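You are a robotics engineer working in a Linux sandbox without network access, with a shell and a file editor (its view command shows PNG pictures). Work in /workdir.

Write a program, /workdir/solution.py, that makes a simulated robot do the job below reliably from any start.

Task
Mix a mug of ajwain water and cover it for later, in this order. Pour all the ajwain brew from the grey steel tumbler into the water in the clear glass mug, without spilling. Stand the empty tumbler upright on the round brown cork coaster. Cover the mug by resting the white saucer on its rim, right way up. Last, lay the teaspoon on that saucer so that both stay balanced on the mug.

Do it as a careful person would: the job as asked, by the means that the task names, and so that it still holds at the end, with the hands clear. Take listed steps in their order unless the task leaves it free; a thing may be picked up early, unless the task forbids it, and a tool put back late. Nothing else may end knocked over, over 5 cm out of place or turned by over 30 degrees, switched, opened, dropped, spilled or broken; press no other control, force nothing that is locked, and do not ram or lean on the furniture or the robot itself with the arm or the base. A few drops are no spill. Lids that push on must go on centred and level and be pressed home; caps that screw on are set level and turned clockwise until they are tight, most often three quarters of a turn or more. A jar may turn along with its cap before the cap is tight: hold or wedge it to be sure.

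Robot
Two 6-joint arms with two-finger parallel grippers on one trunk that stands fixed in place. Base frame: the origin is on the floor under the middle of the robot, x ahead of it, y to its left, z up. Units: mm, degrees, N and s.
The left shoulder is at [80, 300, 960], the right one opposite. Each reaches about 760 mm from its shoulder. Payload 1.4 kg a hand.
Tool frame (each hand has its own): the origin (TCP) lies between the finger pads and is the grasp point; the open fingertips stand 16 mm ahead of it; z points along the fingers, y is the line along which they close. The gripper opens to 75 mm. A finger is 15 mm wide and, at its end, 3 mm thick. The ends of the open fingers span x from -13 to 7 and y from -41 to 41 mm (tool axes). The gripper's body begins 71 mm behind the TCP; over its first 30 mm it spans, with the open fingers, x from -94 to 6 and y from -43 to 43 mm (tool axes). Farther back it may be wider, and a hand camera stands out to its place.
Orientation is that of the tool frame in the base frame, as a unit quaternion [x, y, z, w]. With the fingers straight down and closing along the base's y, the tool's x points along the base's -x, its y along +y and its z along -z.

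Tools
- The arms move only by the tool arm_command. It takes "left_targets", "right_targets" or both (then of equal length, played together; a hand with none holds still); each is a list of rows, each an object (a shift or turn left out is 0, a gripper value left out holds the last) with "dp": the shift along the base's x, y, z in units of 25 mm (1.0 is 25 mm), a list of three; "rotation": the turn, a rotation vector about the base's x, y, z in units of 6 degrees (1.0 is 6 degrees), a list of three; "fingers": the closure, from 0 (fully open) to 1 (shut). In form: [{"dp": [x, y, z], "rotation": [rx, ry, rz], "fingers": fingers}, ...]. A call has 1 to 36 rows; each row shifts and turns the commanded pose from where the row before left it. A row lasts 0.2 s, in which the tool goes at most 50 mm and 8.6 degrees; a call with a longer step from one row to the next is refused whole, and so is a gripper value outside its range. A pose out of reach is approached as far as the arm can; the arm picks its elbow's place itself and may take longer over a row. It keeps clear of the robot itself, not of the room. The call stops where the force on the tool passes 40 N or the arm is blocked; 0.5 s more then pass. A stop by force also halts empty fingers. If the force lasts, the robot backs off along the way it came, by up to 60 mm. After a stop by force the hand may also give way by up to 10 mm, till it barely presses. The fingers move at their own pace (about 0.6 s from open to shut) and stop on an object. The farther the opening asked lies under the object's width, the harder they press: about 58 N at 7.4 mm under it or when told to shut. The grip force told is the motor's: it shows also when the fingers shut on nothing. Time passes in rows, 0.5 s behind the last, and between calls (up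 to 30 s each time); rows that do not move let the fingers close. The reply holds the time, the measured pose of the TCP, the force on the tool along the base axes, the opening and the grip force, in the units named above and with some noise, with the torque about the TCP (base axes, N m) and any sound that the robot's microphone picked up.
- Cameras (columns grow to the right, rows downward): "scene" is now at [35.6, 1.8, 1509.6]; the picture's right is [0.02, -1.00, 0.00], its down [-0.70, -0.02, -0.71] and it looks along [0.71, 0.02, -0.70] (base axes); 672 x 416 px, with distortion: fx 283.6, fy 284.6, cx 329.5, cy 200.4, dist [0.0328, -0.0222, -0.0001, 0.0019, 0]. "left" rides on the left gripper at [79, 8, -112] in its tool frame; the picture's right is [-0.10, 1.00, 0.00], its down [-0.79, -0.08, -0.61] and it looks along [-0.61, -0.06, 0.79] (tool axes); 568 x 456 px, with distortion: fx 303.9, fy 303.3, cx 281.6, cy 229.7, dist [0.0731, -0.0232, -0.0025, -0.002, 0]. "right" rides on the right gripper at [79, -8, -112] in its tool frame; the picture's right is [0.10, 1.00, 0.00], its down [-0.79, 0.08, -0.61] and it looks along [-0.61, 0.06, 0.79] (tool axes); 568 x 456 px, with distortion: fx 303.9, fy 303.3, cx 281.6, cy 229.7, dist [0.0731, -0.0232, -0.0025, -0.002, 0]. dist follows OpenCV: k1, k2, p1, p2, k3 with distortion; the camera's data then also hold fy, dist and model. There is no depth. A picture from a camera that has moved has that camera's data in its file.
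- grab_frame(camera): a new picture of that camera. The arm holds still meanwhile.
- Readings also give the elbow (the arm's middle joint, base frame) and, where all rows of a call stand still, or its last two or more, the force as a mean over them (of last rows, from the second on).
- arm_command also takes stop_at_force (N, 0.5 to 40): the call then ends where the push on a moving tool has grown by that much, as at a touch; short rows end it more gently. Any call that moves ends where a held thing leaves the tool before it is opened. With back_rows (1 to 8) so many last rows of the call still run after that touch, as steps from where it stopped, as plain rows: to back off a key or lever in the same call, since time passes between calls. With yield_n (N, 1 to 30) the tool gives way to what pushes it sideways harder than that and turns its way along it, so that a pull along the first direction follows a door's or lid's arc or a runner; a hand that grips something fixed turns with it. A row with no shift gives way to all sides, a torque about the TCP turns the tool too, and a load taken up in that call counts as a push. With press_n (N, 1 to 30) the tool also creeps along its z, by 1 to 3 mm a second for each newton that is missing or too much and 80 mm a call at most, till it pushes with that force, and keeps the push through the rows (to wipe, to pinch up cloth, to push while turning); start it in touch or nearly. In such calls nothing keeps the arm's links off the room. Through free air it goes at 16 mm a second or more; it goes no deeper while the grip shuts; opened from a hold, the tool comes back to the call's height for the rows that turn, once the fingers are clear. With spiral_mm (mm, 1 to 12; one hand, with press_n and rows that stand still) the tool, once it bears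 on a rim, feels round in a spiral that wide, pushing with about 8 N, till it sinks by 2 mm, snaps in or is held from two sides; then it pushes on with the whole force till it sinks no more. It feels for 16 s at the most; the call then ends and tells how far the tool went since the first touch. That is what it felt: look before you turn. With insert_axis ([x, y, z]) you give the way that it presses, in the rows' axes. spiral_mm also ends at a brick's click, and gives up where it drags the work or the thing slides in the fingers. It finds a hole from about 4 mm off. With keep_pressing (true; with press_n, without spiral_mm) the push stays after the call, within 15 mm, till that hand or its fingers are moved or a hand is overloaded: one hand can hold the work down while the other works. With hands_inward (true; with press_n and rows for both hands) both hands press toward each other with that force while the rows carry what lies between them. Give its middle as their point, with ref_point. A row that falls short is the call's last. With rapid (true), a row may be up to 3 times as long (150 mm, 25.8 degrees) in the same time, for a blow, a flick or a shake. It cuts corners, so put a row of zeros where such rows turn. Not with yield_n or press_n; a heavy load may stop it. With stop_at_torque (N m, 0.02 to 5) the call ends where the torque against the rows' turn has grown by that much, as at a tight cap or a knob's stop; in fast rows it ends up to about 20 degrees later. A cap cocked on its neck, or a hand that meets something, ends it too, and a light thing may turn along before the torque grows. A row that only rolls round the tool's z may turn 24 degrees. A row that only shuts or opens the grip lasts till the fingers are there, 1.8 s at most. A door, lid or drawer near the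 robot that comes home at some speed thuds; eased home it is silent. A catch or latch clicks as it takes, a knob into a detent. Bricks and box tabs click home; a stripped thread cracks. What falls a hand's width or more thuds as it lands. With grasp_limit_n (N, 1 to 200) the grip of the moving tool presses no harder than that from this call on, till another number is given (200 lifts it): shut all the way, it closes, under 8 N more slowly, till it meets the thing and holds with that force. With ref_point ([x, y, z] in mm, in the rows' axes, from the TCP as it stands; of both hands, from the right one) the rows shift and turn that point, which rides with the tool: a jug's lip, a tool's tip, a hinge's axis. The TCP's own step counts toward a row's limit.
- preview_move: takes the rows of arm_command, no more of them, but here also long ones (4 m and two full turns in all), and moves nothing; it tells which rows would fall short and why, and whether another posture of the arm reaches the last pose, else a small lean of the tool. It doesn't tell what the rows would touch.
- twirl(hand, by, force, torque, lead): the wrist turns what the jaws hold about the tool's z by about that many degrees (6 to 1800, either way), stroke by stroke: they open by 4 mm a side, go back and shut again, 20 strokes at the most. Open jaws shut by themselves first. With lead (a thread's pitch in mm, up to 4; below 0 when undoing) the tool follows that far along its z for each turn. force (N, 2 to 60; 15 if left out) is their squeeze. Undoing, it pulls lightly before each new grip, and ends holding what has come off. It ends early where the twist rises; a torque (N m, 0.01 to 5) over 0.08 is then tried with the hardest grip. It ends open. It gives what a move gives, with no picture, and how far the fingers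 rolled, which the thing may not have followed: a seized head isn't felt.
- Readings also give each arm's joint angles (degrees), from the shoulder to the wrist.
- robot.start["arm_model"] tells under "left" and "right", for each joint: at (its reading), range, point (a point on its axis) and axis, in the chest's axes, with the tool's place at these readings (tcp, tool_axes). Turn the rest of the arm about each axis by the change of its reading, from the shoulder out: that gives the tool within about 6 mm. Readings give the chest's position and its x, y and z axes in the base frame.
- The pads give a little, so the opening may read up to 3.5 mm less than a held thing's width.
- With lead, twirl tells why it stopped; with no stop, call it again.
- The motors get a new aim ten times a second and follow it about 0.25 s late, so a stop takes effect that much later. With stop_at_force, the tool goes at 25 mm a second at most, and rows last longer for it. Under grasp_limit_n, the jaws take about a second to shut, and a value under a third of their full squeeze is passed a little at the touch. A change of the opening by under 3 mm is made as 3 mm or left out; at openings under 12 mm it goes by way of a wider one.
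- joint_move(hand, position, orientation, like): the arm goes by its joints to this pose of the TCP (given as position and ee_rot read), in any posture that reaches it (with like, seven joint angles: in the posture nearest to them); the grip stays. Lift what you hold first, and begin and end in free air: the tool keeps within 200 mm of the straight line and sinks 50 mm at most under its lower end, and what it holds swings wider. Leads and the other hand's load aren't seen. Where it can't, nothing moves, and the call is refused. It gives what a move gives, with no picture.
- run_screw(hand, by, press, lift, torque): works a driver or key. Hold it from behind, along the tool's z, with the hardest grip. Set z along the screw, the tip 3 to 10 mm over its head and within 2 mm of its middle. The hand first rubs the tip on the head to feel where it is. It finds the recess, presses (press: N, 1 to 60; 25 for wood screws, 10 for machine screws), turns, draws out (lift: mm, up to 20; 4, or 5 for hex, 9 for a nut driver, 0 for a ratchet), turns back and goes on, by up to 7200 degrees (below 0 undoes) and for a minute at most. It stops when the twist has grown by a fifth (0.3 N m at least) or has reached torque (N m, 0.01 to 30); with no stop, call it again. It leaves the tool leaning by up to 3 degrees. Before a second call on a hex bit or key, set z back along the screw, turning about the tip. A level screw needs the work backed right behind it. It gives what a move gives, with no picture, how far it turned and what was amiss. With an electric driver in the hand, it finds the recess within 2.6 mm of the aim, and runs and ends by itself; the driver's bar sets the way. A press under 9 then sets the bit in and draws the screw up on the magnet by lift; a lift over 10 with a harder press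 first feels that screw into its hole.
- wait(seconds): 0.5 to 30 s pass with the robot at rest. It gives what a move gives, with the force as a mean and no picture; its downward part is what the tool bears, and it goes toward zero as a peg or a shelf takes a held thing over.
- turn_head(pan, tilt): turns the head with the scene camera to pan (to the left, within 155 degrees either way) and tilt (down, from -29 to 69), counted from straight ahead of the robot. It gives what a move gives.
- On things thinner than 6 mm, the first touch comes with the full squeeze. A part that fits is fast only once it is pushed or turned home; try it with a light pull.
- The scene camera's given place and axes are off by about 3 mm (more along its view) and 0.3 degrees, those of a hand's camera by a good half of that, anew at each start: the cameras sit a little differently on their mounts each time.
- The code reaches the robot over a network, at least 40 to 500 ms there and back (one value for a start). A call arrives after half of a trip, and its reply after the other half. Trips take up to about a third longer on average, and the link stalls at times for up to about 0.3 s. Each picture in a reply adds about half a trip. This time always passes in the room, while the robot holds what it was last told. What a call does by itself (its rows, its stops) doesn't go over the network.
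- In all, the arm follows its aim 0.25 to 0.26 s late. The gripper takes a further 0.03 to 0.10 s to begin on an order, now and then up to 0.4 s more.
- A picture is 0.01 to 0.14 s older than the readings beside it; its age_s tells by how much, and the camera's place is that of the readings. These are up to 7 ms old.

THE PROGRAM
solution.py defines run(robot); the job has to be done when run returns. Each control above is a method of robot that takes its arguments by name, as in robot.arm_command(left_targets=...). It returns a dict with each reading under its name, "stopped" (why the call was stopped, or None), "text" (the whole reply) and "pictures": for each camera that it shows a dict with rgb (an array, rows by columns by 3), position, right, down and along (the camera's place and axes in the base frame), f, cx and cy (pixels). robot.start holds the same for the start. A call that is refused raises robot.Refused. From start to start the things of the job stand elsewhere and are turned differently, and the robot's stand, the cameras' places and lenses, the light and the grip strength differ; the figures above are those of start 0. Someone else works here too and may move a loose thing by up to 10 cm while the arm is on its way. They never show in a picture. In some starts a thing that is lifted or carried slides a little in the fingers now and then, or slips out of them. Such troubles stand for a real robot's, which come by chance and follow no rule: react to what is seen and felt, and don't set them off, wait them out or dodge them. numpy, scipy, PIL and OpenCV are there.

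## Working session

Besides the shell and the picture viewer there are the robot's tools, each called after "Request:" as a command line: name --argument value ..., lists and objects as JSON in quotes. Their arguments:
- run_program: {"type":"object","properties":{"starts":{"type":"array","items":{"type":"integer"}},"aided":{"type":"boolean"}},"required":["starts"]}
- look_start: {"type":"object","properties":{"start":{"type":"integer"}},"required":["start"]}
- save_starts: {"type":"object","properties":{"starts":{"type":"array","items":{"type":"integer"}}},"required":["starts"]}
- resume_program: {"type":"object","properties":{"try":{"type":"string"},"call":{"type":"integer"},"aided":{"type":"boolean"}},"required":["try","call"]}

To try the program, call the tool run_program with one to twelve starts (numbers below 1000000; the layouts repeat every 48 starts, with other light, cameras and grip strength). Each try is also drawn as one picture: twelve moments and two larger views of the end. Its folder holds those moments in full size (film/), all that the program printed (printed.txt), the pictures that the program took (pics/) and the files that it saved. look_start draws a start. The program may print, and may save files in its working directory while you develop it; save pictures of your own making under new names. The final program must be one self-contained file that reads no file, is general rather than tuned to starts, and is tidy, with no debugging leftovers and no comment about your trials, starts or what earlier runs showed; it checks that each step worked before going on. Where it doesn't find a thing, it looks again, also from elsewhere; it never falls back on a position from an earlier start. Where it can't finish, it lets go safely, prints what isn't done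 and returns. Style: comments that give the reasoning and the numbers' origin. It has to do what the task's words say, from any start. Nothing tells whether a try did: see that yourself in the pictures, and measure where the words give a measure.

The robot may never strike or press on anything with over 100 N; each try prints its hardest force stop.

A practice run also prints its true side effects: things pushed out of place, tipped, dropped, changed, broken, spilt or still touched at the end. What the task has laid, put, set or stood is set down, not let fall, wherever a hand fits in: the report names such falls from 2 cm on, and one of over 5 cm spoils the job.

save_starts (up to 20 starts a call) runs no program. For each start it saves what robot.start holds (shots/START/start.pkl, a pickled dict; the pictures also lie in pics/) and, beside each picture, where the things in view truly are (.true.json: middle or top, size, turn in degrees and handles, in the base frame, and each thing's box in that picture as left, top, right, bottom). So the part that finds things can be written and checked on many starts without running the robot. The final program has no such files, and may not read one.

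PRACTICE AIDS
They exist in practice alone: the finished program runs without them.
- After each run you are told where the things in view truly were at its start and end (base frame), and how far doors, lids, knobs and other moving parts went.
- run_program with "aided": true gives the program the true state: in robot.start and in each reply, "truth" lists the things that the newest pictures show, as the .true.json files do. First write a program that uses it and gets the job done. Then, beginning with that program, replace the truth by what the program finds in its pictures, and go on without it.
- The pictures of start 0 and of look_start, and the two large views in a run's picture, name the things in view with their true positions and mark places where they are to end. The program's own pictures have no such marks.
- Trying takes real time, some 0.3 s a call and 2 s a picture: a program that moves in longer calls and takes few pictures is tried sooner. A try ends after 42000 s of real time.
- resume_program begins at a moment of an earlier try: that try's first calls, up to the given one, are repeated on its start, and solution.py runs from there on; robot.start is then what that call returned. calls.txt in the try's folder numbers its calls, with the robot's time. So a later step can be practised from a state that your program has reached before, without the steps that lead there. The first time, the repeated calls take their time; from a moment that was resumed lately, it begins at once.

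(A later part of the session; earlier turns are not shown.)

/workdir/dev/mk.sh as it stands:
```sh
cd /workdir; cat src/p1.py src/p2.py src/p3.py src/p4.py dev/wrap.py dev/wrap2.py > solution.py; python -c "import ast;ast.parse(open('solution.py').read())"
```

```bash
cd /workdir && cat dev/wrap.py dev/wrap2.py | head -120; sh dev/mk.sh; cp -r src src_v8
```

```text
# ---- development wrapper
import pickle as _pk, traceback as _tb
np.set_printoptions(precision=1, suppress=True, linewidth=200)
_TN={'saucer':'saucer','coaster':'coaster','tumbler':'steel tumbler','mug':'rim of the glass mug','teaspoon':'teaspoon'}
class _Proxy:
    def __init__(s, r): s.r=r; s.start=r.start; s.Refused=r.Refused; s.log=[]; s.truth=r.start.get('truth',[]); s.clock=0
    def __getattr__(s, k):
        def f(**kw):
            try: rep=getattr(s.r,k)(**kw)
            except s.r.Refused as e:
                s.log.append((k,kw,('refused',str(e)))); print('REFUSED',k,e); raise
            small={a:b for a,b in rep.items() if a!='pictures'}
            small['pictures']={c:{a:b for a,b in p.items() if a!='rgb'} for c,p in rep.get('pictures',{}).items()}
            s.log.append((k,kw,small)); s.clock=rep.get('clock',s.clock)
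            if rep.get('truth'): s.truth=rep['truth']
            extra=[l for l in rep['text'].split('\n') if l.split(':')[0] not in rep and l.strip() and l!='taken']
            if rep['stopped'] or extra: print('   [%d] %s stopped=%s %s'%(len(s.log),k,rep['stopped'],' / '.join(extra)[:300]))
            return rep
        return f
def tr(robot,name):
    for t in robot.truth:
        if t['name']==_TN[name]: return 'true %s tilt %s yaw %s'%(np.array(t.get('centre') or t.get('top')).astype(int),t.get('tilt'),t.get('yaw'))+str({k:v for k,v in t.items() if k not in('name','centre','top','size','yaw','tilt','foot_top_z','box','handles')} or '')
    return name+' not in truth'
_run=run
_out=open('dev.txt','w'); _print=print
def print(*a):
    _print(*a,file=_out,flush=True)
    if str(a[0]).startswith(('Trouble','Cannot','The hands','Done')): _print(*a)
def run(robot):
    p=_Proxy(robot)
    try: _run(p)
    except Exception: print(_tb.format_exc()); _print(_tb.format_exc()[-200:])
    _pk.dump((robot.start,p.log),open('log.pkl','wb'))
def _note(arm, what, name=None, tool=None):
    job=_J[0]; r=job.robot; w=job.world; name=name or arm.held or _J[1]
    if r.truth: r.grab_frame(camera=arm.hand)
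    e=''
    if tool is not None:
        e=step_of(arm.pose@inverse(tool)); e[:3]=place(arm.pose)-place(tool); e='err %s'%e
    est=''
    if name in w.anchor: P=w.pose(name); est='%s %.0f'%(place(P@shift(0,0,HEIGHT[name]/2)),lean(P))+(' yaw %.0f'%bearing(P[:3,0]) if name=='teaspoon' else '')
    print('%4d #%d %-7s %s %s w %.1f | est %s | %s'%(r.clock,len(r.log),what,arm.hand[0],e,arm.opening,est,tr(r,name) if r.truth and name else ''))
_J=[None,None]
def _wrap(cls,name,after=None,before=None):
    f=getattr(cls,name)
    def g(self,*a,**k):
        if before: before(self,*a,**k)
        out=f(self,*a,**k)
        if after: after(self,*a,**k)
        return out
    setattr(cls,name,g)
_wrap(Job,'__init__',lambda s,r: _J.__setitem__(0,s))
def _pk0(s,arm,name,grip):
    _J[1]=name; print('PICK',name,arm.hand,np.argmin([abs(g-grip).sum() for g,_ in grips(name)]))
_wrap(Job,'pick',before=_pk0)
_wrap(Arm,'fingers',lambda s,o,**k: (o==0 or s.world.anchor and _J[1] and length(place(s.pose)-place(s.world.pose(_J[1])))<110) and _note(s,'jaws%d'%o))
_wrap(Arm,'line',lambda s,p,*a: _J[1] and _note(s,'line',None,p))
_wrap(Arm,'settle',lambda s,p,w=0: w<4 and _note(s,'settle',None,p))
_wrap(Job,'set_down',before=lambda s,arm,p: print('SET',arm.held,place(p),'lean %.0f'%lean(p),'pitch %.0f'%(lean(s.tool_for(arm,p))-90)))
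_look=Job.look
def _look2(self,camera,sought=(),anywhere=False):
    w=self.world; q={}; chk=w.check; fnd=w.find
    def check(p,n):
        r=chk(p,n)
        if r is not None and n not in q: q[n]='%s%s%s'%(n[:3],'+' if r else '-','%.2f'%r if 0<r<.75 else '')
        return r
    def find(p,n,a=False):
        q.setdefault(n,''); b=n in w.anchor and place(w.pose(n)); r=fnd(p,n,a); q[n]+=' find-%s%s'%(n[:3],('=%s'%(place(w.pose(n))-b)[:2] if b is not False else '!') if r else '?'); return r
    w.check=check; w.find=find
    try: out=_look(self,camera,sought,anywhere)
    finally: del w.check, w.find
    o='     #%d %-5s %s'%(len(self.robot.log),camera,' '.join(q.values()))
    for n in w.anchor:
        if w.holder[n]==camera and out[n]: o+=' d%s'%w.part(n)
    last=self.__dict__.setdefault('_t',{})
    for t in self.robot.truth:
        n=[n for n in _TN if _TN[n]==t['name']]
        if not n: continue
        c=np.array(t.get('centre') or t['top'])
        if n[0] in last and length(c-last[n[0]])>2 and not w.holder.get(n[0]): o+=' MOVED %s %s'%(n[0],c-last[n[0]])
        last[n[0]]=c
        if w.holder.get(n[0]): del last[n[0]]
    print(o); return out
Job.look=_look2
_ds=World.dark_share
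def _ds2(w,p):
    v=_ds(w,p); print('dark %.3f'%v); return v
World.dark_share=_ds2
_dev=World.develop; _snap={}
def _develop(w,camera,data):
    _snap[len(_J[0].robot.log)]=(camera,copy.deepcopy({k:getattr(w,k) for k in ('state','cov','posture','opening','load','anchor','holder')})); return _dev(w,camera,data)
World.develop=_develop
_run2=run
def run(robot):
    _run2(robot); _pk.dump(_snap,open('snap.pkl','wb'))
_cg=Job.check_grip
def _cg2(self,arm):
    w=self.world; n=arm.held; b=w.grip(n); _cg(self,arm); d=step_of(w.grip(n)@inverse(b)); o=''
    if n=='tumbler':
        g=inverse(w.grip(n)); tip=carry(g,[[0,0,16]])[0]; dirn=g[:2,2]/length(g[:2,2]); o='d%.0f h%.0f p%.0f'%(tip[:2]@dirn,tip[2],lean(g)-90)
    if n!='teaspoon': print('     #%d grip  %s w%.1f %s %s lean %.0f'%(len(self.robot.log),n[:3],arm.opening,'LOST' if not d.round(6).any() else d.round(),o,lean(w.pose(n))))
Job.check_grip=_cg2
_wc=World.water_colour
def _wc2(w,p):
    v=_wc(w,p); print('water %.2f %.2f'%tuple(v)); return v
World.water_colour=_wc2
# ---- fault injection (dev only)
_FAULT=None
if _FAULT=='saucer':
    _sd0=Job.set_down
    def _sd1(self,arm,pose,done=[]):
        if arm.held=='saucer' and not done: done.append(1); pose=shift(8,6,0)@pose
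        return _sd0(self,arm,pose)
    Job.set_down=_sd1
```

Request:
run_program --starts '[200,201,202,203,204,205,206,207,208,209,210,211]'

```text
start 200: the program ran to its end; ended at 373 s after 162 calls; force stops 0; side effects: none; picture: runs/038_start200/film.png
truly, at the start (base frame, mm): steel tumbler middle [510.0, 129.0, 957.0], turned 6.0 degrees; glass mug middle [473.0, -16.0, 955.0], turned 77.0 degrees; coaster middle [653.0, 157.0, 913.0], turned 40.0 degrees; saucer middle [626.0, -236.0, 920.0], turned -55.0 degrees; rim of the glass mug top [470.0, -31.0, 1000.0], turned -115.0 degrees; teaspoon middle [434.0, -175.0, 918.0], turned 141.0 degrees; kitchen scale tare button middle [628.0, 409.0, 929.0], slid to -0.0 (shut 0.0, open 2.0); kitchen scale middle [710.0, 470.0, 919.0], turned -86.0 degrees
truly, at the end (base frame, mm): steel tumbler middle [657.0, 158.0, 963.0], turned 14.0 degrees; glass mug middle [473.0, -16.0, 955.0], turned 77.0 degrees; coaster middle [653.0, 157.0, 913.0], turned 40.0 degrees; saucer middle [471.0, -31.0, 1008.0], turned -54.0 degrees; rim of the glass mug top [470.0, -31.0, 1000.0], turned -115.0 degrees; teaspoon middle [472.0, -26.0, 1022.0], turned -149.0 degrees
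truly, parts that move: kitchen scale tare button slides from 0 (shut) to 2 (open) mm: -0 at the start, -0 to -0 on the way, -0 at the end; grinder dial turns from 0 (shut) to 144 (open) degrees: 0 at the start, 0 to 0 on the way, 0 at the end; top drawer slides from 0 (shut) to 475 (open) mm: 0 at the start, 0 to 0 on the way, 0 at the end; kettle switch turns from 0 (shut) to 14 (open) degrees: 0 at the start, 0 to 0 on the way, 0 at the end; kettle lid turns from 0 (shut) to 82 (open) degrees: -0 at the start, -0 to -0 on the way, -0 at the end; right counter cupboard door turns from 0 (shut) to 108 (open) degrees: 0 at the start, 0 to 0 on the way, 0 at the end; narrow unit drawer slides from 0 (shut) to 475 (open) mm: 0 at the start, 0 to 0 on the way, 0 at the end
Done.

start 201: the program ran to its end; ended at 426 s after 177 calls; force stops 0; side effects: none; picture: runs/038_start201/film.png
truly, at the start (base frame, mm): steel tumbler middle [488.0, 124.0, 957.0], turned 9.0 degrees; glass mug middle [615.0, -48.0, 955.0], turned 100.0 degrees; coaster middle [717.0, 264.0, 913.0], turned -173.0 degrees; saucer middle [704.0, -244.0, 920.0], turned -28.0 degrees; rim of the glass mug top [618.0, -63.0, 1000.0], turned -92.0 degrees; teaspoon middle [502.0, -109.0, 918.0], turned 69.0 degrees; right counter cupboard door middle [424.0, -259.0, 511.0], turned to 0.0 degrees (shut 0.0, open 108.0); left counter cupboard door middle [424.0, 139.0, 511.0], turned to 0.0 degrees (shut 0.0, open 108.0)
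truly, at the end (base frame, mm): steel tumbler middle [718.0, 267.0, 963.0], turned 24.0 degrees; glass mug middle [616.0, -48.0, 955.0], turned 100.0 degrees; coaster middle [717.0, 264.0, 913.0], turned -173.0 degrees; saucer middle [618.0, -63.0, 1008.0], turned -16.0 degrees; rim of the glass mug top [618.0, -63.0, 1000.0], turned -92.0 degrees; teaspoon middle [603.0, -68.0, 1021.0], turned 24.0 degrees
truly, parts that move: right counter cupboard door turns from 0 (shut) to 108 (open) degrees: 0 at the start, 0 to 0 on the way, 0 at the end; left counter cupboard door turns from 0 (shut) to 108 (open) degrees: 0 at the start, 0 to 0 on the way, 0 at the end; kitchen scale tare button slides from 0 (shut) to 2 (open) mm: -0 at the start, -0 to -0 on the way, -0 at the end; grinder dial turns from 0 (shut) to 144 (open) degrees: 0 at the start, 0 to 0 on the way, 0 at the end; kettle switch turns from 0 (shut) to 14 (open) degrees: 0 at the start, 0 to 0 on the way, 0 at the end; kettle lid turns from 0 (shut) to 82 (open) degrees: -0 at the start, -0 to -0 on the way, -0 at the end; top drawer slides from 0 (shut) to 475 (open) mm: 0 at the start, 0 to 0 on the way, 0 at the end; narrow unit drawer slides from 0 (shut) to 475 (open) mm: 0 at the start, 0 to 0 on the way, 0 at the end
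Trouble: the teaspoon slipped out of the fingers.
Done.

start 202: the program ran to its end; ended at 368 s after 153 calls; force stops 0; side effects: something was spilt; picture: runs/038_start202/film.png
truly, at the start (base frame, mm): steel tumbler middle [526.0, 229.0, 957.0], turned 98.0 degrees; glass mug middle [563.0, -86.0, 955.0], turned 116.0 degrees; coaster middle [551.0, 88.0, 913.0], turned 31.0 degrees; saucer middle [547.0, -300.0, 920.0], turned -4.0 degrees; rim of the glass mug top [570.0, -99.0, 1000.0], turned -76.0 degrees; teaspoon middle [417.0, -65.0, 918.0], turned -96.0 degrees; kitchen scale tare button middle [628.0, 409.0, 929.0], slid to -0.0 (shut 0.0, open 2.0)
truly, at the end (base frame, mm): steel tumbler middle [552.0, 88.0, 963.0], turned 79.0 degrees; glass mug middle [563.0, -86.0, 955.0], turned 116.0 degrees; coaster middle [551.0, 88.0, 913.0], turned 31.0 degrees; saucer middle [571.0, -98.0, 1008.0], turned 14.0 degrees; rim of the glass mug top [570.0, -99.0, 1000.0], turned -76.0 degrees; teaspoon middle [570.0, -97.0, 1023.0], turned -159.0 degrees; kitchen scale tare button middle [628.0, 409.0, 929.0], slid to -0.0 (shut 0.0, open 2.0)
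truly, parts that move: kitchen scale tare button slides from 0 (shut) to 2 (open) mm: -0 at the start, -0 to -0 on the way, -0 at the end; grinder dial turns from 0 (shut) to 144 (open) degrees: 0 at the start, 0 to 0 on the way, 0 at the end; kettle switch turns from 0 (shut) to 14 (open) degrees: 0 at the start, 0 to 0 on the way, 0 at the end; top drawer slides from 0 (shut) to 475 (open) mm: 0 at the start, 0 to 0 on the way, 0 at the end; kettle lid turns from 0 (shut) to 82 (open) degrees: -0 at the start, -0 to -0 on the way, -0 at the end; right counter cupboard door turns from 0 (shut) to 108 (open) degrees: 0 at the start, 0 to 0 on the way, 0 at the end; left counter cupboard door turns from 0 (shut) to 108 (open) degrees: 0 at the start, 0 to 0 on the way, 0 at the end
Done.

start 203: the program ran to its end; ended at 406 s after 167 calls; force stops 0; side effects: none; picture: runs/038_start203/film.png
truly, at the start (base frame, mm): steel tumbler middle [628.0, 278.0, 957.0], turned -34.0 degrees; glass mug middle [612.0, 4.0, 955.0], turned 7.0 degrees; coaster middle [732.0, 142.0, 913.0], turned -121.0 degrees; saucer middle [590.0, -201.0, 920.0], turned 105.0 degrees; rim of the glass mug top [597.0, 2.0, 1000.0], turned 175.0 degrees; teaspoon middle [479.0, 53.0, 918.0], turned -49.0 degrees; right counter cupboard door middle [424.0, -259.0, 511.0], turned to 0.0 degrees (shut 0.0, open 108.0); kitchen scale tare button middle [678.0, 459.0, 929.0], slid to -0.0 (shut 0.0, open 2.0); left counter cupboard door middle [424.0, 139.0, 511.0], turned to 0.0 degrees (shut 0.0, open 108.0)
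truly, at the end (base frame, mm): steel tumbler middle [735.0, 143.0, 963.0], turned -50.0 degrees; glass mug middle [612.0, 4.0, 955.0], turned 7.0 degrees; coaster middle [732.0, 142.0, 913.0], turned -121.0 degrees; saucer middle [598.0, 2.0, 1008.0], turned 124.0 degrees; rim of the glass mug top [597.0, 2.0, 1000.0], turned 175.0 degrees; teaspoon middle [586.0, 4.0, 1021.0], turned -32.0 degrees
truly, parts that move: right counter cupboard door turns from 0 (shut) to 108 (open) degrees: 0 at the start, 0 to 0 on the way, 0 at the end; kitchen scale tare button slides from 0 (shut) to 2 (open) mm: -0 at the start, -0 to -0 on the way, -0 at the end; left counter cupboard door turns from 0 (shut) to 108 (open) degrees: 0 at the start, 0 to 0 on the way, 0 at the end; grinder dial turns from 0 (shut) to 144 (open) degrees: 0 at the start, 0 to 0 on the way, 0 at the end; kettle switch turns from 0 (shut) to 14 (open) degrees: 0 at the start, 0 to 0 on the way, 0 at the end; kettle lid turns from 0 (shut) to 82 (open) degrees: -0 at the start, -0 to -0 on the way, -0 at the end; top drawer slides from 0 (shut) to 475 (open) mm: 0 at the start, 0 to 0 on the way, 0 at the end; narrow unit drawer slides from 0 (shut) to 475 (open) mm: 0 at the start, 0 to 0 on the way, 0 at the end
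Done.

start 204: the program ran to its end; ended at 350 s after 150 calls; force stops 0; side effects: none; picture: runs/038_start204/film.png
truly, at the start (base frame, mm): steel tumbler middle [571.0, 237.0, 957.0], turned 32.0 degrees; glass mug middle [582.0, -33.0, 955.0], turned -89.0 degrees; coaster middle [634.0, 99.0, 913.0], turned -165.0 degrees; saucer middle [652.0, -299.0, 920.0], turned 77.0 degrees; rim of the glass mug top [582.0, -18.0, 1000.0], turned 79.0 degrees; teaspoon middle [388.0, -44.0, 918.0], turned -95.0 degrees; kitchen scale tare button middle [628.0, 409.0, 929.0], slid to -0.0 (shut 0.0, open 2.0)
truly, at the end (base frame, mm): steel tumbler middle [637.0, 97.0, 963.0], turned -26.0 degrees; glass mug middle [582.0, -33.0, 955.0], turned -89.0 degrees; coaster middle [634.0, 99.0, 913.0], turned -165.0 degrees; saucer middle [584.0, -17.0, 1008.0], turned 106.0 degrees; rim of the glass mug top [582.0, -18.0, 1000.0], turned 79.0 degrees; teaspoon middle [580.0, -17.0, 1023.0], turned -151.0 degrees; kitchen scale tare button middle [628.0, 409.0, 929.0], slid to -0.0 (shut 0.0, open 2.0)
truly, parts that move: kitchen scale tare button slides from 0 (shut) to 2 (open) mm: -0 at the start, -0 to -0 on the way, -0 at the end; grinder dial turns from 0 (shut) to 144 (open) degrees: 0 at the start, 0 to 0 on the way, 0 at the end; kettle switch turns from 0 (shut) to 14 (open) degrees: 0 at the start, 0 to 0 on the way, 0 at the end; top drawer slides from 0 (shut) to 475 (open) mm: 0 at the start, 0 to 0 on the way, 0 at the end; kettle lid turns from 0 (shut) to 82 (open) degrees: -0 at the start, -0 to -0 on the way, -0 at the end; narrow unit drawer slides from 0 (shut) to 475 (open) mm: 0 at the start, 0 to 0 on the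 way, 0 at the end; left counter cupboard door turns from 0 (shut) to 108 (open) degrees: 0 at the start, 0 to 0 on the way, 0 at the end
Done.

start 205: the program ran to its end; ended at 411 s after 177 calls; force stops 0; side effects: none; picture: runs/038_start205/film.png
truly, at the start (base frame, mm): steel tumbler middle [508.0, 99.0, 957.0], turned -74.0 degrees; glass mug middle [691.0, -51.0, 955.0], turned 124.0 degrees; coaster middle [659.0, 129.0, 913.0], turned 40.0 degrees; saucer middle [621.0, -229.0, 920.0], turned 155.0 degrees; rim of the glass mug top [699.0, -63.0, 1000.0], turned -68.0 degrees; teaspoon middle [415.0, -85.0, 918.0], turned 129.0 degrees; kitchen scale tare button middle [628.0, 409.0, 929.0], slid to -0.0 (shut 0.0, open 2.0)
truly, at the end (base frame, mm): steel tumbler middle [648.0, 126.0, 963.0], turned -62.0 degrees; glass mug middle [691.0, -51.0, 955.0], turned 124.0 degrees; coaster middle [659.0, 129.0, 913.0], turned 40.0 degrees; saucer middle [700.0, -61.0, 1008.0], turned 168.0 degrees; rim of the glass mug top [699.0, -63.0, 1000.0], turned -68.0 degrees; teaspoon middle [733.0, -52.0, 1019.0], turned -159.0 degrees; kitchen scale tare button middle [628.0, 409.0, 929.0], slid to -0.0 (shut 0.0, open 2.0)
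truly, parts that move: kitchen scale tare button slides from 0 (shut) to 2 (open) mm: -0 at the start, -0 to -0 on the way, -0 at the end; grinder dial turns from 0 (shut) to 144 (open) degrees: 0 at the start, 0 to 0 on the way, 0 at the end; kettle switch turns from 0 (shut) to 14 (open) degrees: 0 at the start, 0 to 0 on the way, 0 at the end; top drawer slides from 0 (shut) to 475 (open) mm: 0 at the start, 0 to 0 on the way, 0 at the end; kettle lid turns from 0 (shut) to 82 (open) degrees: -0 at the start, -0 to -0 on the way, -0 at the end; narrow unit drawer slides from 0 (shut) to 475 (open) mm: 0 at the start, 0 to 0 on the way, 0 at the end
Trouble: the brew has not been seen to go into the mug.
Done.

start 206: the program ran to its end; ended at 456 s after 171 calls; force stops 0; side effects: none; picture: runs/038_start206/film.png
truly, at the start (base frame, mm): steel tumbler middle [495.0, 154.0, 957.0], turned 86.0 degrees; glass mug middle [686.0, -100.0, 955.0], turned 80.0 degrees; coaster middle [749.0, 44.0, 913.0], turned -95.0 degrees; saucer middle [633.0, -284.0, 920.0], turned -90.0 degrees; rim of the glass mug top [683.0, -115.0, 1000.0], turned -112.0 degrees; teaspoon middle [487.0, -316.0, 918.0], turned -128.0 degrees; kitchen scale tare button middle [678.0, 359.0, 929.0], slid to -0.0 (shut 0.0, open 2.0); right counter cupboard door middle [424.0, -359.0, 511.0], turned to 0.0 degrees (shut 0.0, open 108.0); top drawer middle [622.0, 540.0, 779.0], slid to 0.0 (shut 0.0, open 475.0)
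truly, at the end (base frame, mm): steel tumbler middle [746.0, 50.0, 963.0], turned 112.0 degrees; glass mug middle [686.0, -100.0, 955.0], turned 80.0 degrees; coaster middle [749.0, 44.0, 913.0], turned -95.0 degrees; saucer middle [684.0, -114.0, 1008.0], turned -115.0 degrees; rim of the glass mug top [683.0, -115.0, 1000.0], turned -112.0 degrees; teaspoon middle [685.0, -111.0, 1023.0], turned -164.0 degrees
truly, parts that move: kitchen scale tare button slides from 0 (shut) to 2 (open) mm: -0 at the start, -0 to -0 on the way, -0 at the end; right counter cupboard door turns from 0 (shut) to 108 (open) degrees: 0 at the start, 0 to 0 on the way, 0 at the end; top drawer slides from 0 (shut) to 475 (open) mm: 0 at the start, 0 to 0 on the way, 0 at the end; grinder dial turns from 0 (shut) to 144 (open) degrees: 0 at the start, 0 to 0 on the way, 0 at the end; kettle switch turns from 0 (shut) to 14 (open) degrees: 0 at the start, 0 to 0 on the way, 0 at the end; kettle lid turns from 0 (shut) to 82 (open) degrees: -0 at the start, -0 to -0 on the way, -0 at the end; left counter cupboard door turns from 0 (shut) to 108 (open) degrees: 0 at the start, 0 to 0 on the way, 0 at the end; second drawer slides from 0 (shut) to 475 (open) mm: 0 at the start, 0 to 0 on the way, 0 at the end
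Done.

start 207: the program ran to its end; ended at 393 s after 188 calls; force stops 0; side effects: none; picture: runs/038_start207/film.png
truly, at the start (base frame, mm): steel tumbler middle [555.0, 153.0, 957.0], turned 107.0 degrees; glass mug middle [565.0, -17.0, 955.0], turned -19.0 degrees; coaster middle [676.0, 179.0, 913.0], turned 175.0 degrees; saucer middle [659.0, -164.0, 920.0], turned -85.0 degrees; rim of the glass mug top [551.0, -12.0, 1000.0], turned 149.0 degrees; teaspoon middle [441.0, -169.0, 918.0], turned 169.0 degrees; right counter cupboard door middle [424.0, -259.0, 511.0], turned to 0.0 degrees (shut 0.0, open 108.0); kitchen scale tare button middle [678.0, 459.0, 929.0], slid to -0.0 (shut 0.0, open 2.0); left counter cupboard door middle [424.0, 139.0, 511.0], turned to 0.0 degrees (shut 0.0, open 108.0)
truly, at the end (base frame, mm): steel tumbler middle [679.0, 180.0, 963.0], turned 113.0 degrees; glass mug middle [565.0, -17.0, 955.0], turned -19.0 degrees; coaster middle [676.0, 179.0, 913.0], turned 175.0 degrees; saucer middle [552.0, -12.0, 1008.0], turned -93.0 degrees; rim of the glass mug top [551.0, -12.0, 1000.0], turned 149.0 degrees; teaspoon middle [542.0, -18.0, 1023.0], turned -147.0 degrees
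truly, parts that move: right counter cupboard door turns from 0 (shut) to 108 (open) degrees: 0 at the start, 0 to 0 on the way, 0 at the end; kitchen scale tare button slides from 0 (shut) to 2 (open) mm: -0 at the start, -0 to -0 on the way, -0 at the end; left counter cupboard door turns from 0 (shut) to 108 (open) degrees: 0 at the start, 0 to 0 on the way, 0 at the end; grinder dial turns from 0 (shut) to 144 (open) degrees: 0 at the start, 0 to 0 on the way, 0 at the end; kettle switch turns from 0 (shut) to 14 (open) degrees: 0 at the start, 0 to 0 on the way, 0 at the end; kettle lid turns from 0 (shut) to 82 (open) degrees: -0 at the start, -0 to -0 on the way, -0 at the end
Trouble: the teaspoon slipped out of the fingers.
Done.

start 208: the program ran to its end; ended at 403 s after 176 calls; force stops 0; side effects: none; picture: runs/038_start208/film.png
truly, at the start (base frame, mm): steel tumbler middle [539.0, 118.0, 957.0], turned 167.0 degrees; glass mug middle [526.0, -127.0, 955.0], turned -99.0 degrees; coaster middle [682.0, 97.0, 913.0], turned -140.0 degrees; saucer middle [609.0, -292.0, 920.0], turned 79.0 degrees; rim of the glass mug top [528.0, -112.0, 1000.0], turned 69.0 degrees; teaspoon middle [393.0, -98.0, 918.0], turned 83.0 degrees; kitchen scale tare button middle [628.0, 309.0, 929.0], slid to -0.0 (shut 0.0, open 2.0); top drawer middle [572.0, 490.0, 779.0], slid to 0.0 (shut 0.0, open 475.0); kitchen scale middle [710.0, 370.0, 919.0], turned -86.0 degrees
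truly, at the end (base frame, mm): steel tumbler middle [686.0, 97.0, 963.0], turned 171.0 degrees; glass mug middle [526.0, -127.0, 955.0], turned -99.0 degrees; coaster middle [682.0, 97.0, 913.0], turned -140.0 degrees; saucer middle [528.0, -112.0, 1008.0], turned 97.0 degrees; rim of the glass mug top [528.0, -112.0, 1000.0], turned 69.0 degrees; teaspoon middle [531.0, -111.0, 1022.0], turned -159.0 degrees; top drawer middle [572.0, 490.0, 779.0], slid to 0.0 (shut 0.0, open 475.0)
truly, parts that move: kitchen scale tare button slides from 0 (shut) to 2 (open) mm: -0 at the start, -0 to -0 on the way, -0 at the end; top drawer slides from 0 (shut) to 475 (open) mm: 0 at the start, 0 to 0 on the way, 0 at the end; grinder dial turns from 0 (shut) to 144 (open) degrees: 0 at the start, 0 to 0 on the way, 0 at the end; kettle switch turns from 0 (shut) to 14 (open) degrees: 0 at the start, 0 to 0 on the way, 0 at the end; kettle lid turns from 0 (shut) to 82 (open) degrees: -0 at the start, -0 to -0 on the way, -0 at the end; timer dial turns from 0 (shut) to 355 (open) degrees: 0 at the start, 0 to 0 on the way, 0 at the end; second drawer slides from 0 (shut) to 475 (open) mm: 0 at the start, 0 to 0 on the way, 0 at the end; left counter cupboard door turns from 0 (shut) to 108 (open) degrees: 0 at the start, 0 to 0 on the way, 0 at the end
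Done.

start 209: the program ran to its end; ended at 320 s after 139 calls; force stops 0; side effects: none; picture: runs/038_start209/film.png
truly, at the start (base frame, mm): steel tumbler middle [408.0, 132.0, 957.0], turned -158.0 degrees; glass mug middle [506.0, -51.0, 955.0], turned -83.0 degrees; coaster middle [616.0, 118.0, 913.0], turned 67.0 degrees; saucer middle [674.0, -176.0, 920.0], turned -136.0 degrees; rim of the glass mug top [504.0, -36.0, 1000.0], turned 85.0 degrees; teaspoon middle [398.0, -105.0, 918.0], turned -98.0 degrees; kitchen scale tare button middle [628.0, 409.0, 929.0], slid to -0.0 (shut 0.0, open 2.0)
truly, at the end (base frame, mm): steel tumbler middle [619.0, 118.0, 963.0], turned -148.0 degrees; glass mug middle [506.0, -52.0, 955.0], turned -84.0 degrees; coaster middle [616.0, 118.0, 913.0], turned 67.0 degrees; saucer middle [504.0, -36.0, 1008.0], turned -127.0 degrees; rim of the glass mug top [505.0, -37.0, 1000.0], turned 84.0 degrees; teaspoon middle [506.0, -32.0, 1022.0], turned -149.0 degrees; kitchen scale tare button middle [628.0, 409.0, 929.0], slid to -0.0 (shut 0.0, open 2.0)
truly, parts that move: kitchen scale tare button slides from 0 (shut) to 2 (open) mm: -0 at the start, -0 to -0 on the way, -0 at the end; grinder dial turns from 0 (shut) to 144 (open) degrees: 0 at the start, 0 to 0 on the way, 0 at the end; top drawer slides from 0 (shut) to 475 (open) mm: 0 at the start, 0 to 0 on the way, 0 at the end; kettle switch turns from 0 (shut) to 14 (open) degrees: 0 at the start, 0 to 0 on the way, 0 at the end; kettle lid turns from 0 (shut) to 82 (open) degrees: -0 at the start, -0 to -0 on the way, -0 at the end; left counter cupboard door turns from 0 (shut) to 108 (open) degrees: 0 at the start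, 0 to 0 on the way, 0 at the end
Done.

start 210: the program ran to its end; ended at 340 s after 144 calls; force stops 0; side effects: none; picture: runs/038_start210/film.png
truly, at the start (base frame, mm): steel tumbler middle [485.0, 174.0, 957.0], turned -50.0 degrees; glass mug middle [648.0, -30.0, 955.0], turned 168.0 degrees; coaster middle [642.0, 198.0, 913.0], turned -28.0 degrees; saucer middle [642.0, -253.0, 920.0], turned -142.0 degrees; rim of the glass mug top [663.0, -33.0, 1000.0], turned -24.0 degrees; teaspoon middle [426.0, -253.0, 918.0], turned 131.0 degrees; kitchen scale tare button middle [628.0, 409.0, 929.0], slid to -0.0 (shut 0.0, open 2.0)
truly, at the end (base frame, mm): steel tumbler middle [648.0, 198.0, 963.0], turned -48.0 degrees; glass mug middle [648.0, -30.0, 955.0], turned 168.0 degrees; coaster middle [642.0, 198.0, 913.0], turned -28.0 degrees; saucer middle [665.0, -32.0, 1008.0], turned -101.0 degrees; rim of the glass mug top [663.0, -33.0, 1000.0], turned -24.0 degrees; teaspoon middle [659.0, -36.0, 1023.0], turned -156.0 degrees; kitchen scale tare button middle [628.0, 409.0, 929.0], slid to -0.0 (shut 0.0, open 2.0)
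truly, parts that move: kitchen scale tare button slides from 0 (shut) to 2 (open) mm: -0 at the start, -0 to -0 on the way, -0 at the end; grinder dial turns from 0 (shut) to 144 (open) degrees: 0 at the start, 0 to 0 on the way, 0 at the end; kettle switch turns from 0 (shut) to 14 (open) degrees: 0 at the start, 0 to 0 on the way, 0 at the end; top drawer slides from 0 (shut) to 475 (open) mm: 0 at the start, 0 to 0 on the way, 0 at the end; kettle lid turns from 0 (shut) to 82 (open) degrees: -0 at the start, -0 to -0 on the way, -0 at the end; narrow unit drawer slides from 0 (shut) to 475 (open) mm: 0 at the start, 0 to 0 on the way, 0 at the end; right counter cupboard door turns from 0 (shut) to 108 (open) degrees: 0 at the start, 0 to 0 on the way, 0 at the end
Done.

start 211: the program ran to its end; ended at 484 s after 209 calls; force stops 2, the hardest at 40 N; side effects: teaspoon was let fall 3 cm into its place; picture: runs/038_start211/film.png
truly, at the start (base frame, mm): steel tumbler middle [548.0, 288.0, 957.0], turned -180.0 degrees; glass mug middle [712.0, 0.0, 955.0], turned 46.0 degrees; coaster middle [695.0, 268.0, 913.0], turned 176.0 degrees; saucer middle [680.0, -207.0, 920.0], turned -31.0 degrees; rim of the glass mug top [702.0, -11.0, 1000.0], turned -146.0 degrees; teaspoon middle [466.0, -21.0, 918.0], turned -10.0 degrees; right counter cupboard door middle [424.0, -259.0, 511.0], turned to 0.0 degrees (shut 0.0, open 108.0); left counter cupboard door middle [424.0, 139.0, 511.0], turned to 0.0 degrees (shut 0.0, open 108.0)
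truly, at the end (base frame, mm): steel tumbler middle [697.0, 269.0, 963.0], turned 178.0 degrees; glass mug middle [714.0, -2.0, 955.0], turned 46.0 degrees; coaster middle [695.0, 268.0, 913.0], turned 176.0 degrees; saucer middle [708.0, -14.0, 1008.0], turned -18.0 degrees; rim of the glass mug top [704.0, -12.0, 1000.0], turned -146.0 degrees; teaspoon middle [680.0, 3.0, 1017.0], turned -24.0 degrees
truly, parts that move: right counter cupboard door turns from 0 (shut) to 108 (open) degrees: 0 at the start, 0 to 0 on the way, 0 at the end; left counter cupboard door turns from 0 (shut) to 108 (open) degrees: 0 at the start, 0 to 0 on the way, 0 at the end; kitchen scale tare button slides from 0 (shut) to 2 (open) mm: -0 at the start, -0 to -0 on the way, -0 at the end; grinder dial turns from 0 (shut) to 144 (open) degrees: 0 at the start, 0 to 0 on the way, 0 at the end; kettle switch turns from 0 (shut) to 14 (open) degrees: 0 at the start, 0 to 0 on the way, 0 at the end; kettle lid turns from 0 (shut) to 82 (open) degrees: -0 at the start, -0 to -0 on the way, -0 at the end; top drawer slides from 0 (shut) to 475 (open) mm: 0 at the start, 0 to 0 on the way, 0 at the end; timer dial turns from 0 (shut) to 355 (open) degrees: 0 at the start, 0 to 0 on the way, 0 at the end
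Trouble: the left arm was stopped (stopped in row 7 (left hand): the force on the tool passed its limit at 40 N (the readings are from after the stop); the commanded pose is now the measured one).
Trouble: the left arm was stopped (stopped in row 5 (left hand): the force on the tool passed its limit at 40 N (the readings are from after the stop); the commanded pose is now the measured one).
Done.
```

```bash
cd /workdir; cat runs/038_start202/dev.txt | cut -c1-190 | head -90
```

```text
     #5 scene  find-sau!  find-coa!  find-tum!  find-mug!  find-tea!
     #8 left  sau+
     #10 left  sau+ mug+0.70
     #13 left  coa+
     #15 left  coa+ tum+ mug+
     #17 scene sau+ coa+ tum+ mug+ tea+
     #20 right tum-
     #21 scene sau+
     #23 right coa+ tum+
     #25 right coa+ tum- mug+ tea+
     #27 right sau+ mug+
     #29 scene sau+ coa+ tum+ mug+ tea+
     #30 scene sau+ coa+ tum+ mug+ tea+
fetch tumbler 11.324727597946328 4.066879410145354 False
PICK tumbler left 0
     #33 scene sau+ coa+ tum+ mug+ tea+
     #34 left  coa+ tum+ mug+
     #36 scene sau+ coa+ mug+ tea+  find-tum?
     #37 left  coa+ tum+
 107 #39 line    l err [ 0.7 -0.3  0.6  0.   0.  -0.1] w 75.1 | est [525.3 234.1 956.7] 0 | 
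 107 #39 settle  l err [ 0.7 -0.3  0.6  0.   0.  -0.1] w 75.1 | est [525.3 234.1 956.7] 0 | 
 109 #40 jaws0   l  w 62.2 | est [525.3 234.1 956.7] 0 | 
 110 #41 jaws75  l  w 75.1 | est [525.3 234.1 956.7] 0 | 
 111 #42 line    l err [ 0.1  0.4 -0.1  0.   0.   0. ] w 75.1 | est [525.3 234.1 956.7] 0 | 
 113 #43 jaws0   l  w 69.9 | est [525.3 234.1 956.7] 0 | 
 115 #44 line    l err [ 1.2  0.1  2.3 -0.2 -0.2  0. ] w 69.9 | est [534.1 232.9 992.1] 1 | 
     #45 grip  tum w69.9 [ 7.  1. -5. -0.  0.  0.] d15 h36 p28 lean 1
fetch tumbler 24.077978189406803 0 False
     #47 grip  tum w69.9 [ 1.  0.  1.  0. -0. -0.] d15 h37 p28 lean 1
     #48 scene sau+ coa+  find-mug?
     #49 left  sau+ tum+ mug+ d[ 7.3  0.5 -5.  -0.1 -0.1 -0. ]
 128 #50 line    l err [ 0.1 -1.1 -2.2  0.4  0.3 -0.1] w 69.9 | est [ 414.8 -126.8 1022.9] 0 | 
water -0.06 -0.10
     #53 left  sau+ tum+ mug+ d[ 8.1  0.3 -3.3 -0.1 -0.1  0. ]
     #54 grip  tum w69.9 [ 0.  0. -0.  0. -0. -0.] d14 h38 p28 lean 44
     #56 grip  tum w69.9 [ 0. -0. -0.  0.  0. -0.] d14 h38 p28 lean 60
     #58 grip  tum w69.9 [ 0.  0. -0. -0. -0.  0.] d15 h38 p28 lean 83
     #60 grip  tum w69.9 [-0. -0. -0.  0.  0. -0.] d15 h38 p28 lean 106
     #66 grip  tum w69.9 [ 0. -0.  0.  0.  0. -0.] d15 h38 p28 lean 1
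water -0.06 -0.34
fetch tumbler 0.0 0 False
     #69 grip  tum w69.9 [ 0.  0. -0. -0. -0.  0.] d15 h38 p28 lean 0
     #70 scene sau+ mug+ tea+  find-coa?
     #71 left  coa- find-coa=[-3.2  1.9] tum+ mug+0.72 d[ 9.1  0.5 -4.4 -0.4 -0.4  0.4]
 192 #72 line    l err [-0.2  0.7  0.7  0.2  0.   0.2] w 69.9 | est [497.5 115.9 991.1] 0 | 
SET tumbler [547.5  94.3 916. ] lean 0 pitch 28
 196 #73 line    l err [ 0.5  0.9  1.8 -0.3 -0.3  0. ] w 69.9 | est [547.9  95.1 972.3] 0 | 
 196 #73 settle  l err [ 0.5  0.9  1.8 -0.3 -0.3  0. ] w 69.9 | est [547.9  95.1 972.3] 0 | 
 198 #74 line    l err [ 0.  -1.7  3.2 -0.4 -0.9  0. ] w 69.9 | est [547.4  92.5 963.6] 1 | 
 201 #76 jaws75  l  w 75.1 | est [548.2  92.2 962.5] 0 | 
 203 #77 line    l err [-2.7  2.9 -4.2  0.2  0.6  0.1] w 75.1 | est [548.2  92.2 962.5] 0 | 
 206 #78 line    l err [-0.2 -0.6 -0.4  0.1  0.3 -0. ] w 75.1 | est [548.2  92.2 962.5] 0 | 
     #80 scene sau+ coa+ tum+ mug+ tea+
     #81 scene sau+ coa+ tum+ mug+ tea+
fetch saucer 2.080267231631879 0.42891084767151144 False
PICK saucer right 1
     #84 scene sau+ coa+ tum+ mug+ tea+
     #85 right sau+
     #88 scene sau- find-sau=[67.5 43.1] coa+ tum+ mug+ tea+
     #89 right sau+
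fetch saucer 0.868381156632897 0.4463166627606427 False
PICK saucer right 1
     #93 scene sau+ coa+ tum+ mug+ tea+
     #94 right sau+
     #97 scene sau+ coa+ tum+ mug+ tea+
     #98 right sau+
 261 #100 line    r err [ 2.6 -0.8 -0.9  0.3 -0.3 -0. ] w 22.2 | est [ 612.1 -253.9  920.1] 0 | 
 264 #102 settle  r err [-0.7  0.4  0.5  0.1 -0.   0.1] w 22.2 | est [ 612.1 -253.9  920.1] 0 | 
 266 #103 jaws0   r  w 0.7 | est [ 612.1 -253.9  920.1] 0 | 
 268 #104 line    r err [-2.9 -0.6 -6.1 -0.4  1.2 -0.1] w 0.7 | est [ 609.5 -253.6  948. ] 1 | 
     #105 grip  sau w0.7 [ 0. -0. -1. -7.  0.  0.]  lean 7
fetch saucer 0.5190115808925725 0 False
     #107 grip  sau w0.7 [ 0.  0. -1. -0.  1. -0.]  lean 1
     #108 scene sau+ coa+ tum+  find-mug?
     #109 right sau+ mug+ d[ 1.  -0.5  2.7 -6.3  0.6  0.3]
 278 #110 line    r err [-0.5 -0.4 -2.3  0.1  0.2  0.1] w 0.7 | est [ 558.9  -99.4 1031.2] 0 | 
SET saucer [568.7 -95.4 998.6] lean 0 pitch 22
 280 #111 line    r err [ 1.   1.5  0.8  0.1 -0.3  0.1] w 0.7 | est [ 569.7  -93.8 1017.8] 0 | 
 280 #111 settle  r err [ 1.   1.5  0.8  0.1 -0.3  0.1] w 0.7 | est [ 569.7  -93.8 1017.8] 0 | 
 282 #112 line    r err [ 0.5 -0.4  0.   0.  -0.6 -0.3] w 0.7 | est [ 569.5  -96.1 1007.4] 1 | 
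 285 #114 jaws22  r  w 21.8 | est [ 569.6  -96.1 1008.6] 0 | 
 288 #115 line    r err [-1.2 -0.7 -3.6 -0.2  0.1  0.3] w 21.8 | est [ 569.6  -96.1 1008.6] 0 | 
     #118 scene sau+ coa+ tum+ mug+ tea+
     #119 scene sau+ coa+ tum+ mug+ tea+
fetch teaspoon 37.75023474002215 8.682323302403908 False
PICK teaspoon right 15
     #122 scene sau+ coa+ tum+  find-tea?
     #123 right sau+ coa+ tum+0.66 mug+ tea+
     #125 scene coa+ tum+  find-tea?
     #126 right coa+ tum+0.73 tea+
```

View /workdir/runs/038_start202/film.png

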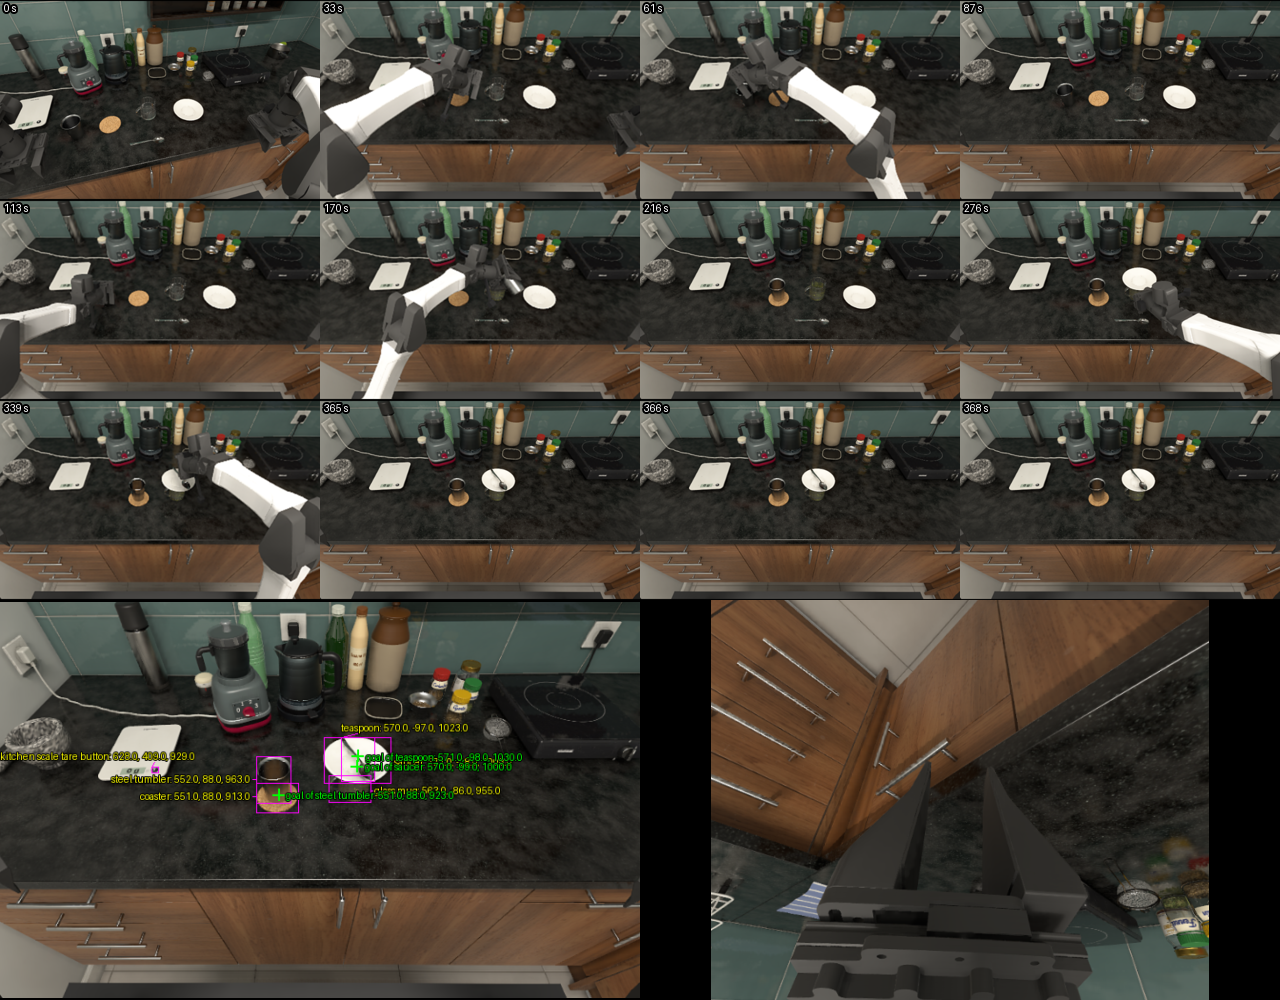

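```bash
cd /workdir/dev && cat pic.py; cat c33.py; PYTHONPATH=. python pic.py 038_start202 3 0.8 45 47 51 54 56 58 60 66 67; cat ../runs/038_start202/calls.txt | sed -n 38,70p | cut -c1-200
```

```text
"""pic.py run ncols scale idx...: pictures by their number in the dev log"""
import sys,glob,pickle,os,subprocess
run=glob.glob('/workdir/runs/'+sys.argv[1]+'*')[0]; s,log=pickle.load(open(run+'/log.pkl','rb'))
files=sorted((f for f in glob.glob(run+'/pics/*.png') if not os.path.basename(f).startswith('000')),key=lambda f:int(os.path.basename(f).split('_')[0]))
m={i+1:files.pop(0) for i,(k,kw,r) in enumerate(log) if k=='grab_frame' and files}
import cv2,numpy as np
n,sc=int(sys.argv[2]),float(sys.argv[3]); ims=[]
for a in sys.argv[4:]:
    im=cv2.imread(m[int(a)]); im=(255*(im/255)**.75).astype(np.uint8)
    if not m[int(a)].endswith('scene.png'): im=im[::-1,::-1].copy()
    im=cv2.resize(im,None,fx=sc,fy=sc,interpolation=cv2.INTER_CUBIC if sc>1 else cv2.INTER_AREA); cv2.putText(im,'#'+a,(5,18),0,.55,(0,255,255),1); ims.append(im)
h=max(i.shape[0] for i in ims);w=max(i.shape[1] for i in ims)
ims=[cv2.copyMakeBorder(i,0,h-i.shape[0],0,w-i.shape[1],0) for i in ims]
while len(ims)%n: ims.append(np.zeros_like(ims[0]))
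cv2.imwrite('/workdir/dev/t.png',np.vstack([np.hstack(ims[i:i+n]) for i in range(0,len(ims),n)]))
from lib import *
out=[]
for run in sorted(glob.glob('/workdir/runs/0[1-9]*')):
    if len(sys.argv)>1 and not any(a in run for a in sys.argv[1:]): continue
    if not os.path.exists(run+'/snap.pkl') or os.path.basename(run)<'014': continue
    sn=pickle.load(open(run+'/snap.pkl','rb')); s,log=pickle.load(open(run+'/log.pkl','rb')); w=World(s); ks=sorted(sn); g={}; mug=None
    for n,n2 in zip(ks,ks[1:]):
        T={t['name']:t for t in log[n-1][2].get('truth',[])}
        if TN['mug'] in T: mug=np.array(T[TN['mug']]['top'])
        w.__dict__.update(sn[n2][1]); w.posture=sn[n][1]['posture']; w.load=sn[n][1]['load']; h=w.holder.get('tumbler')
        if h and lean(w.pose('tumbler'))>55:
            P=w.pose('tumbler'); lip=carry(P,arc(37,93,count=360)); lip=lip[lip[:,2].argmin()]
            if TN['tumbler'] in T: lip=lip-place(P@shift(0,0,46.5))+np.array(T[TN['tumbler']]['centre'])-mug
            else: lip=lip-place(w.pose('mug'))-[0,0,90]
            g.setdefault(int(np.digitize(lean(P),[70,95])),turn('z',-bearing(P[:3,2]))[:3,:3]@lip)
    if len(g)==3: out.append((os.path.basename(run)[:3]+'_'+run.split('start')[-1],np.array([g[k] for k in range(3)])))
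f=lambda o: '%-8s'%o[0]+' '.join(str(v.round().astype(int)) for v in o[1])
A=np.array([o[1] for o in out]); print('mean',A.mean(0).round(),'sd',A.std(0).round(1))
throw=lambda o: max(v[0]+5.5*np.sqrt(max(v[2],0)) for v in o[1][:2])
print('farthest');[print(f(o),round(throw(o))) for o in sorted(out,key=throw)[::-1][:7]]
print('shortest');[print(f(o)) for o in sorted(out,key=lambda o:o[1][:,0].min())[:6]]
print('lowest');[print(f(o)) for o in sorted(out,key=lambda o:o[1][:,2].min())[:3]]
38 103.4 s arm_command
39 107.3 s arm_command
40 109.0 s arm_command
41 110.4 s arm_command
42 111.8 s arm_command
43 113.3 s arm_command
44 115.9 s arm_command
45 116.2 s grab_frame
46 125.0 s arm_command
47 125.3 s grab_frame
48 126.1 s grab_frame
49 126.7 s grab_frame
50 128.6 s arm_command
51 129.0 s grab_frame
52 136.4 s arm_command
53 136.6 s grab_frame
54 137.3 s grab_frame
55 142.9 s arm_command
56 143.3 s grab_frame
57 150.7 s arm_command
58 151.1 s grab_frame
59 158.7 s arm_command
60 159.1 s grab_frame
61 160.8 s arm_command
62 164.6 s wait
63 170.4 s arm_command
64 176.2 s arm_command
65 182.1 s arm_command
66 182.4 s grab_frame
67 183.0 s grab_frame
68 188.9 s arm_command
69 189.2 s grab_frame
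70 189.8 s grab_frameTraceback (most recent call last):
  File "/workdir/dev/pic.py", line 6, in <module>
    import cv2,numpy as np
ModuleNotFoundError: No module named 'cv2'
```

```bash
cd /workdir/dev && python pic.py 038_start202 3 0.8 45 47 51 54 56 58 60 66 67; python c33.py 038_ 
```

```text
mean [[-20.   1.  29.]
 [-15.   1.  20.]
 [-15.   1.  26.]] sd [[0.6 2.7 4.2]
 [1.1 3.2 4.8]
 [1.9 3.2 6. ]]
farthest
038_208 [-20   2  33] [-13  -2  26] [-14   1  18] 15
038_200 [-19   0  28] [-13  -4  24] [-17   0  25] 14
038_205 [-21  -3  38] [-17  -3  13] [-19  -3  28] 13
038_204 [-20   2  32] [-15   2  25] [-15   6  20] 13
038_203 [-20  -3  30] [-15  -2  24] [-15  -2  16] 12
038_202 [-19   0  31] [-16   2  24] [-14   1  36] 12
038_209 [-18   1  30] [-15   0  20] [-12   1  24] 12
shortest
038_205 [-21  -3  38] [-17  -3  13] [-19  -3  28]
038_204 [-20   2  32] [-15   2  25] [-15   6  20]
038_203 [-20  -3  30] [-15  -2  24] [-15  -2  16]
038_201 [-20   1  25] [-15   2  16] [-15   0  32]
038_208 [-20   2  33] [-13  -2  26] [-14   1  18]
038_207 [-20   1  30] [-14  -1  21] [-12   1  22]
lowest
038_205 [-21  -3  38] [-17  -3  13] [-19  -3  28]
038_206 [-19   0  24] [-16   2  13] [-14   0  31]
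038_211 [-19   2  21] [-15   2  14] [-17   4  28]
```

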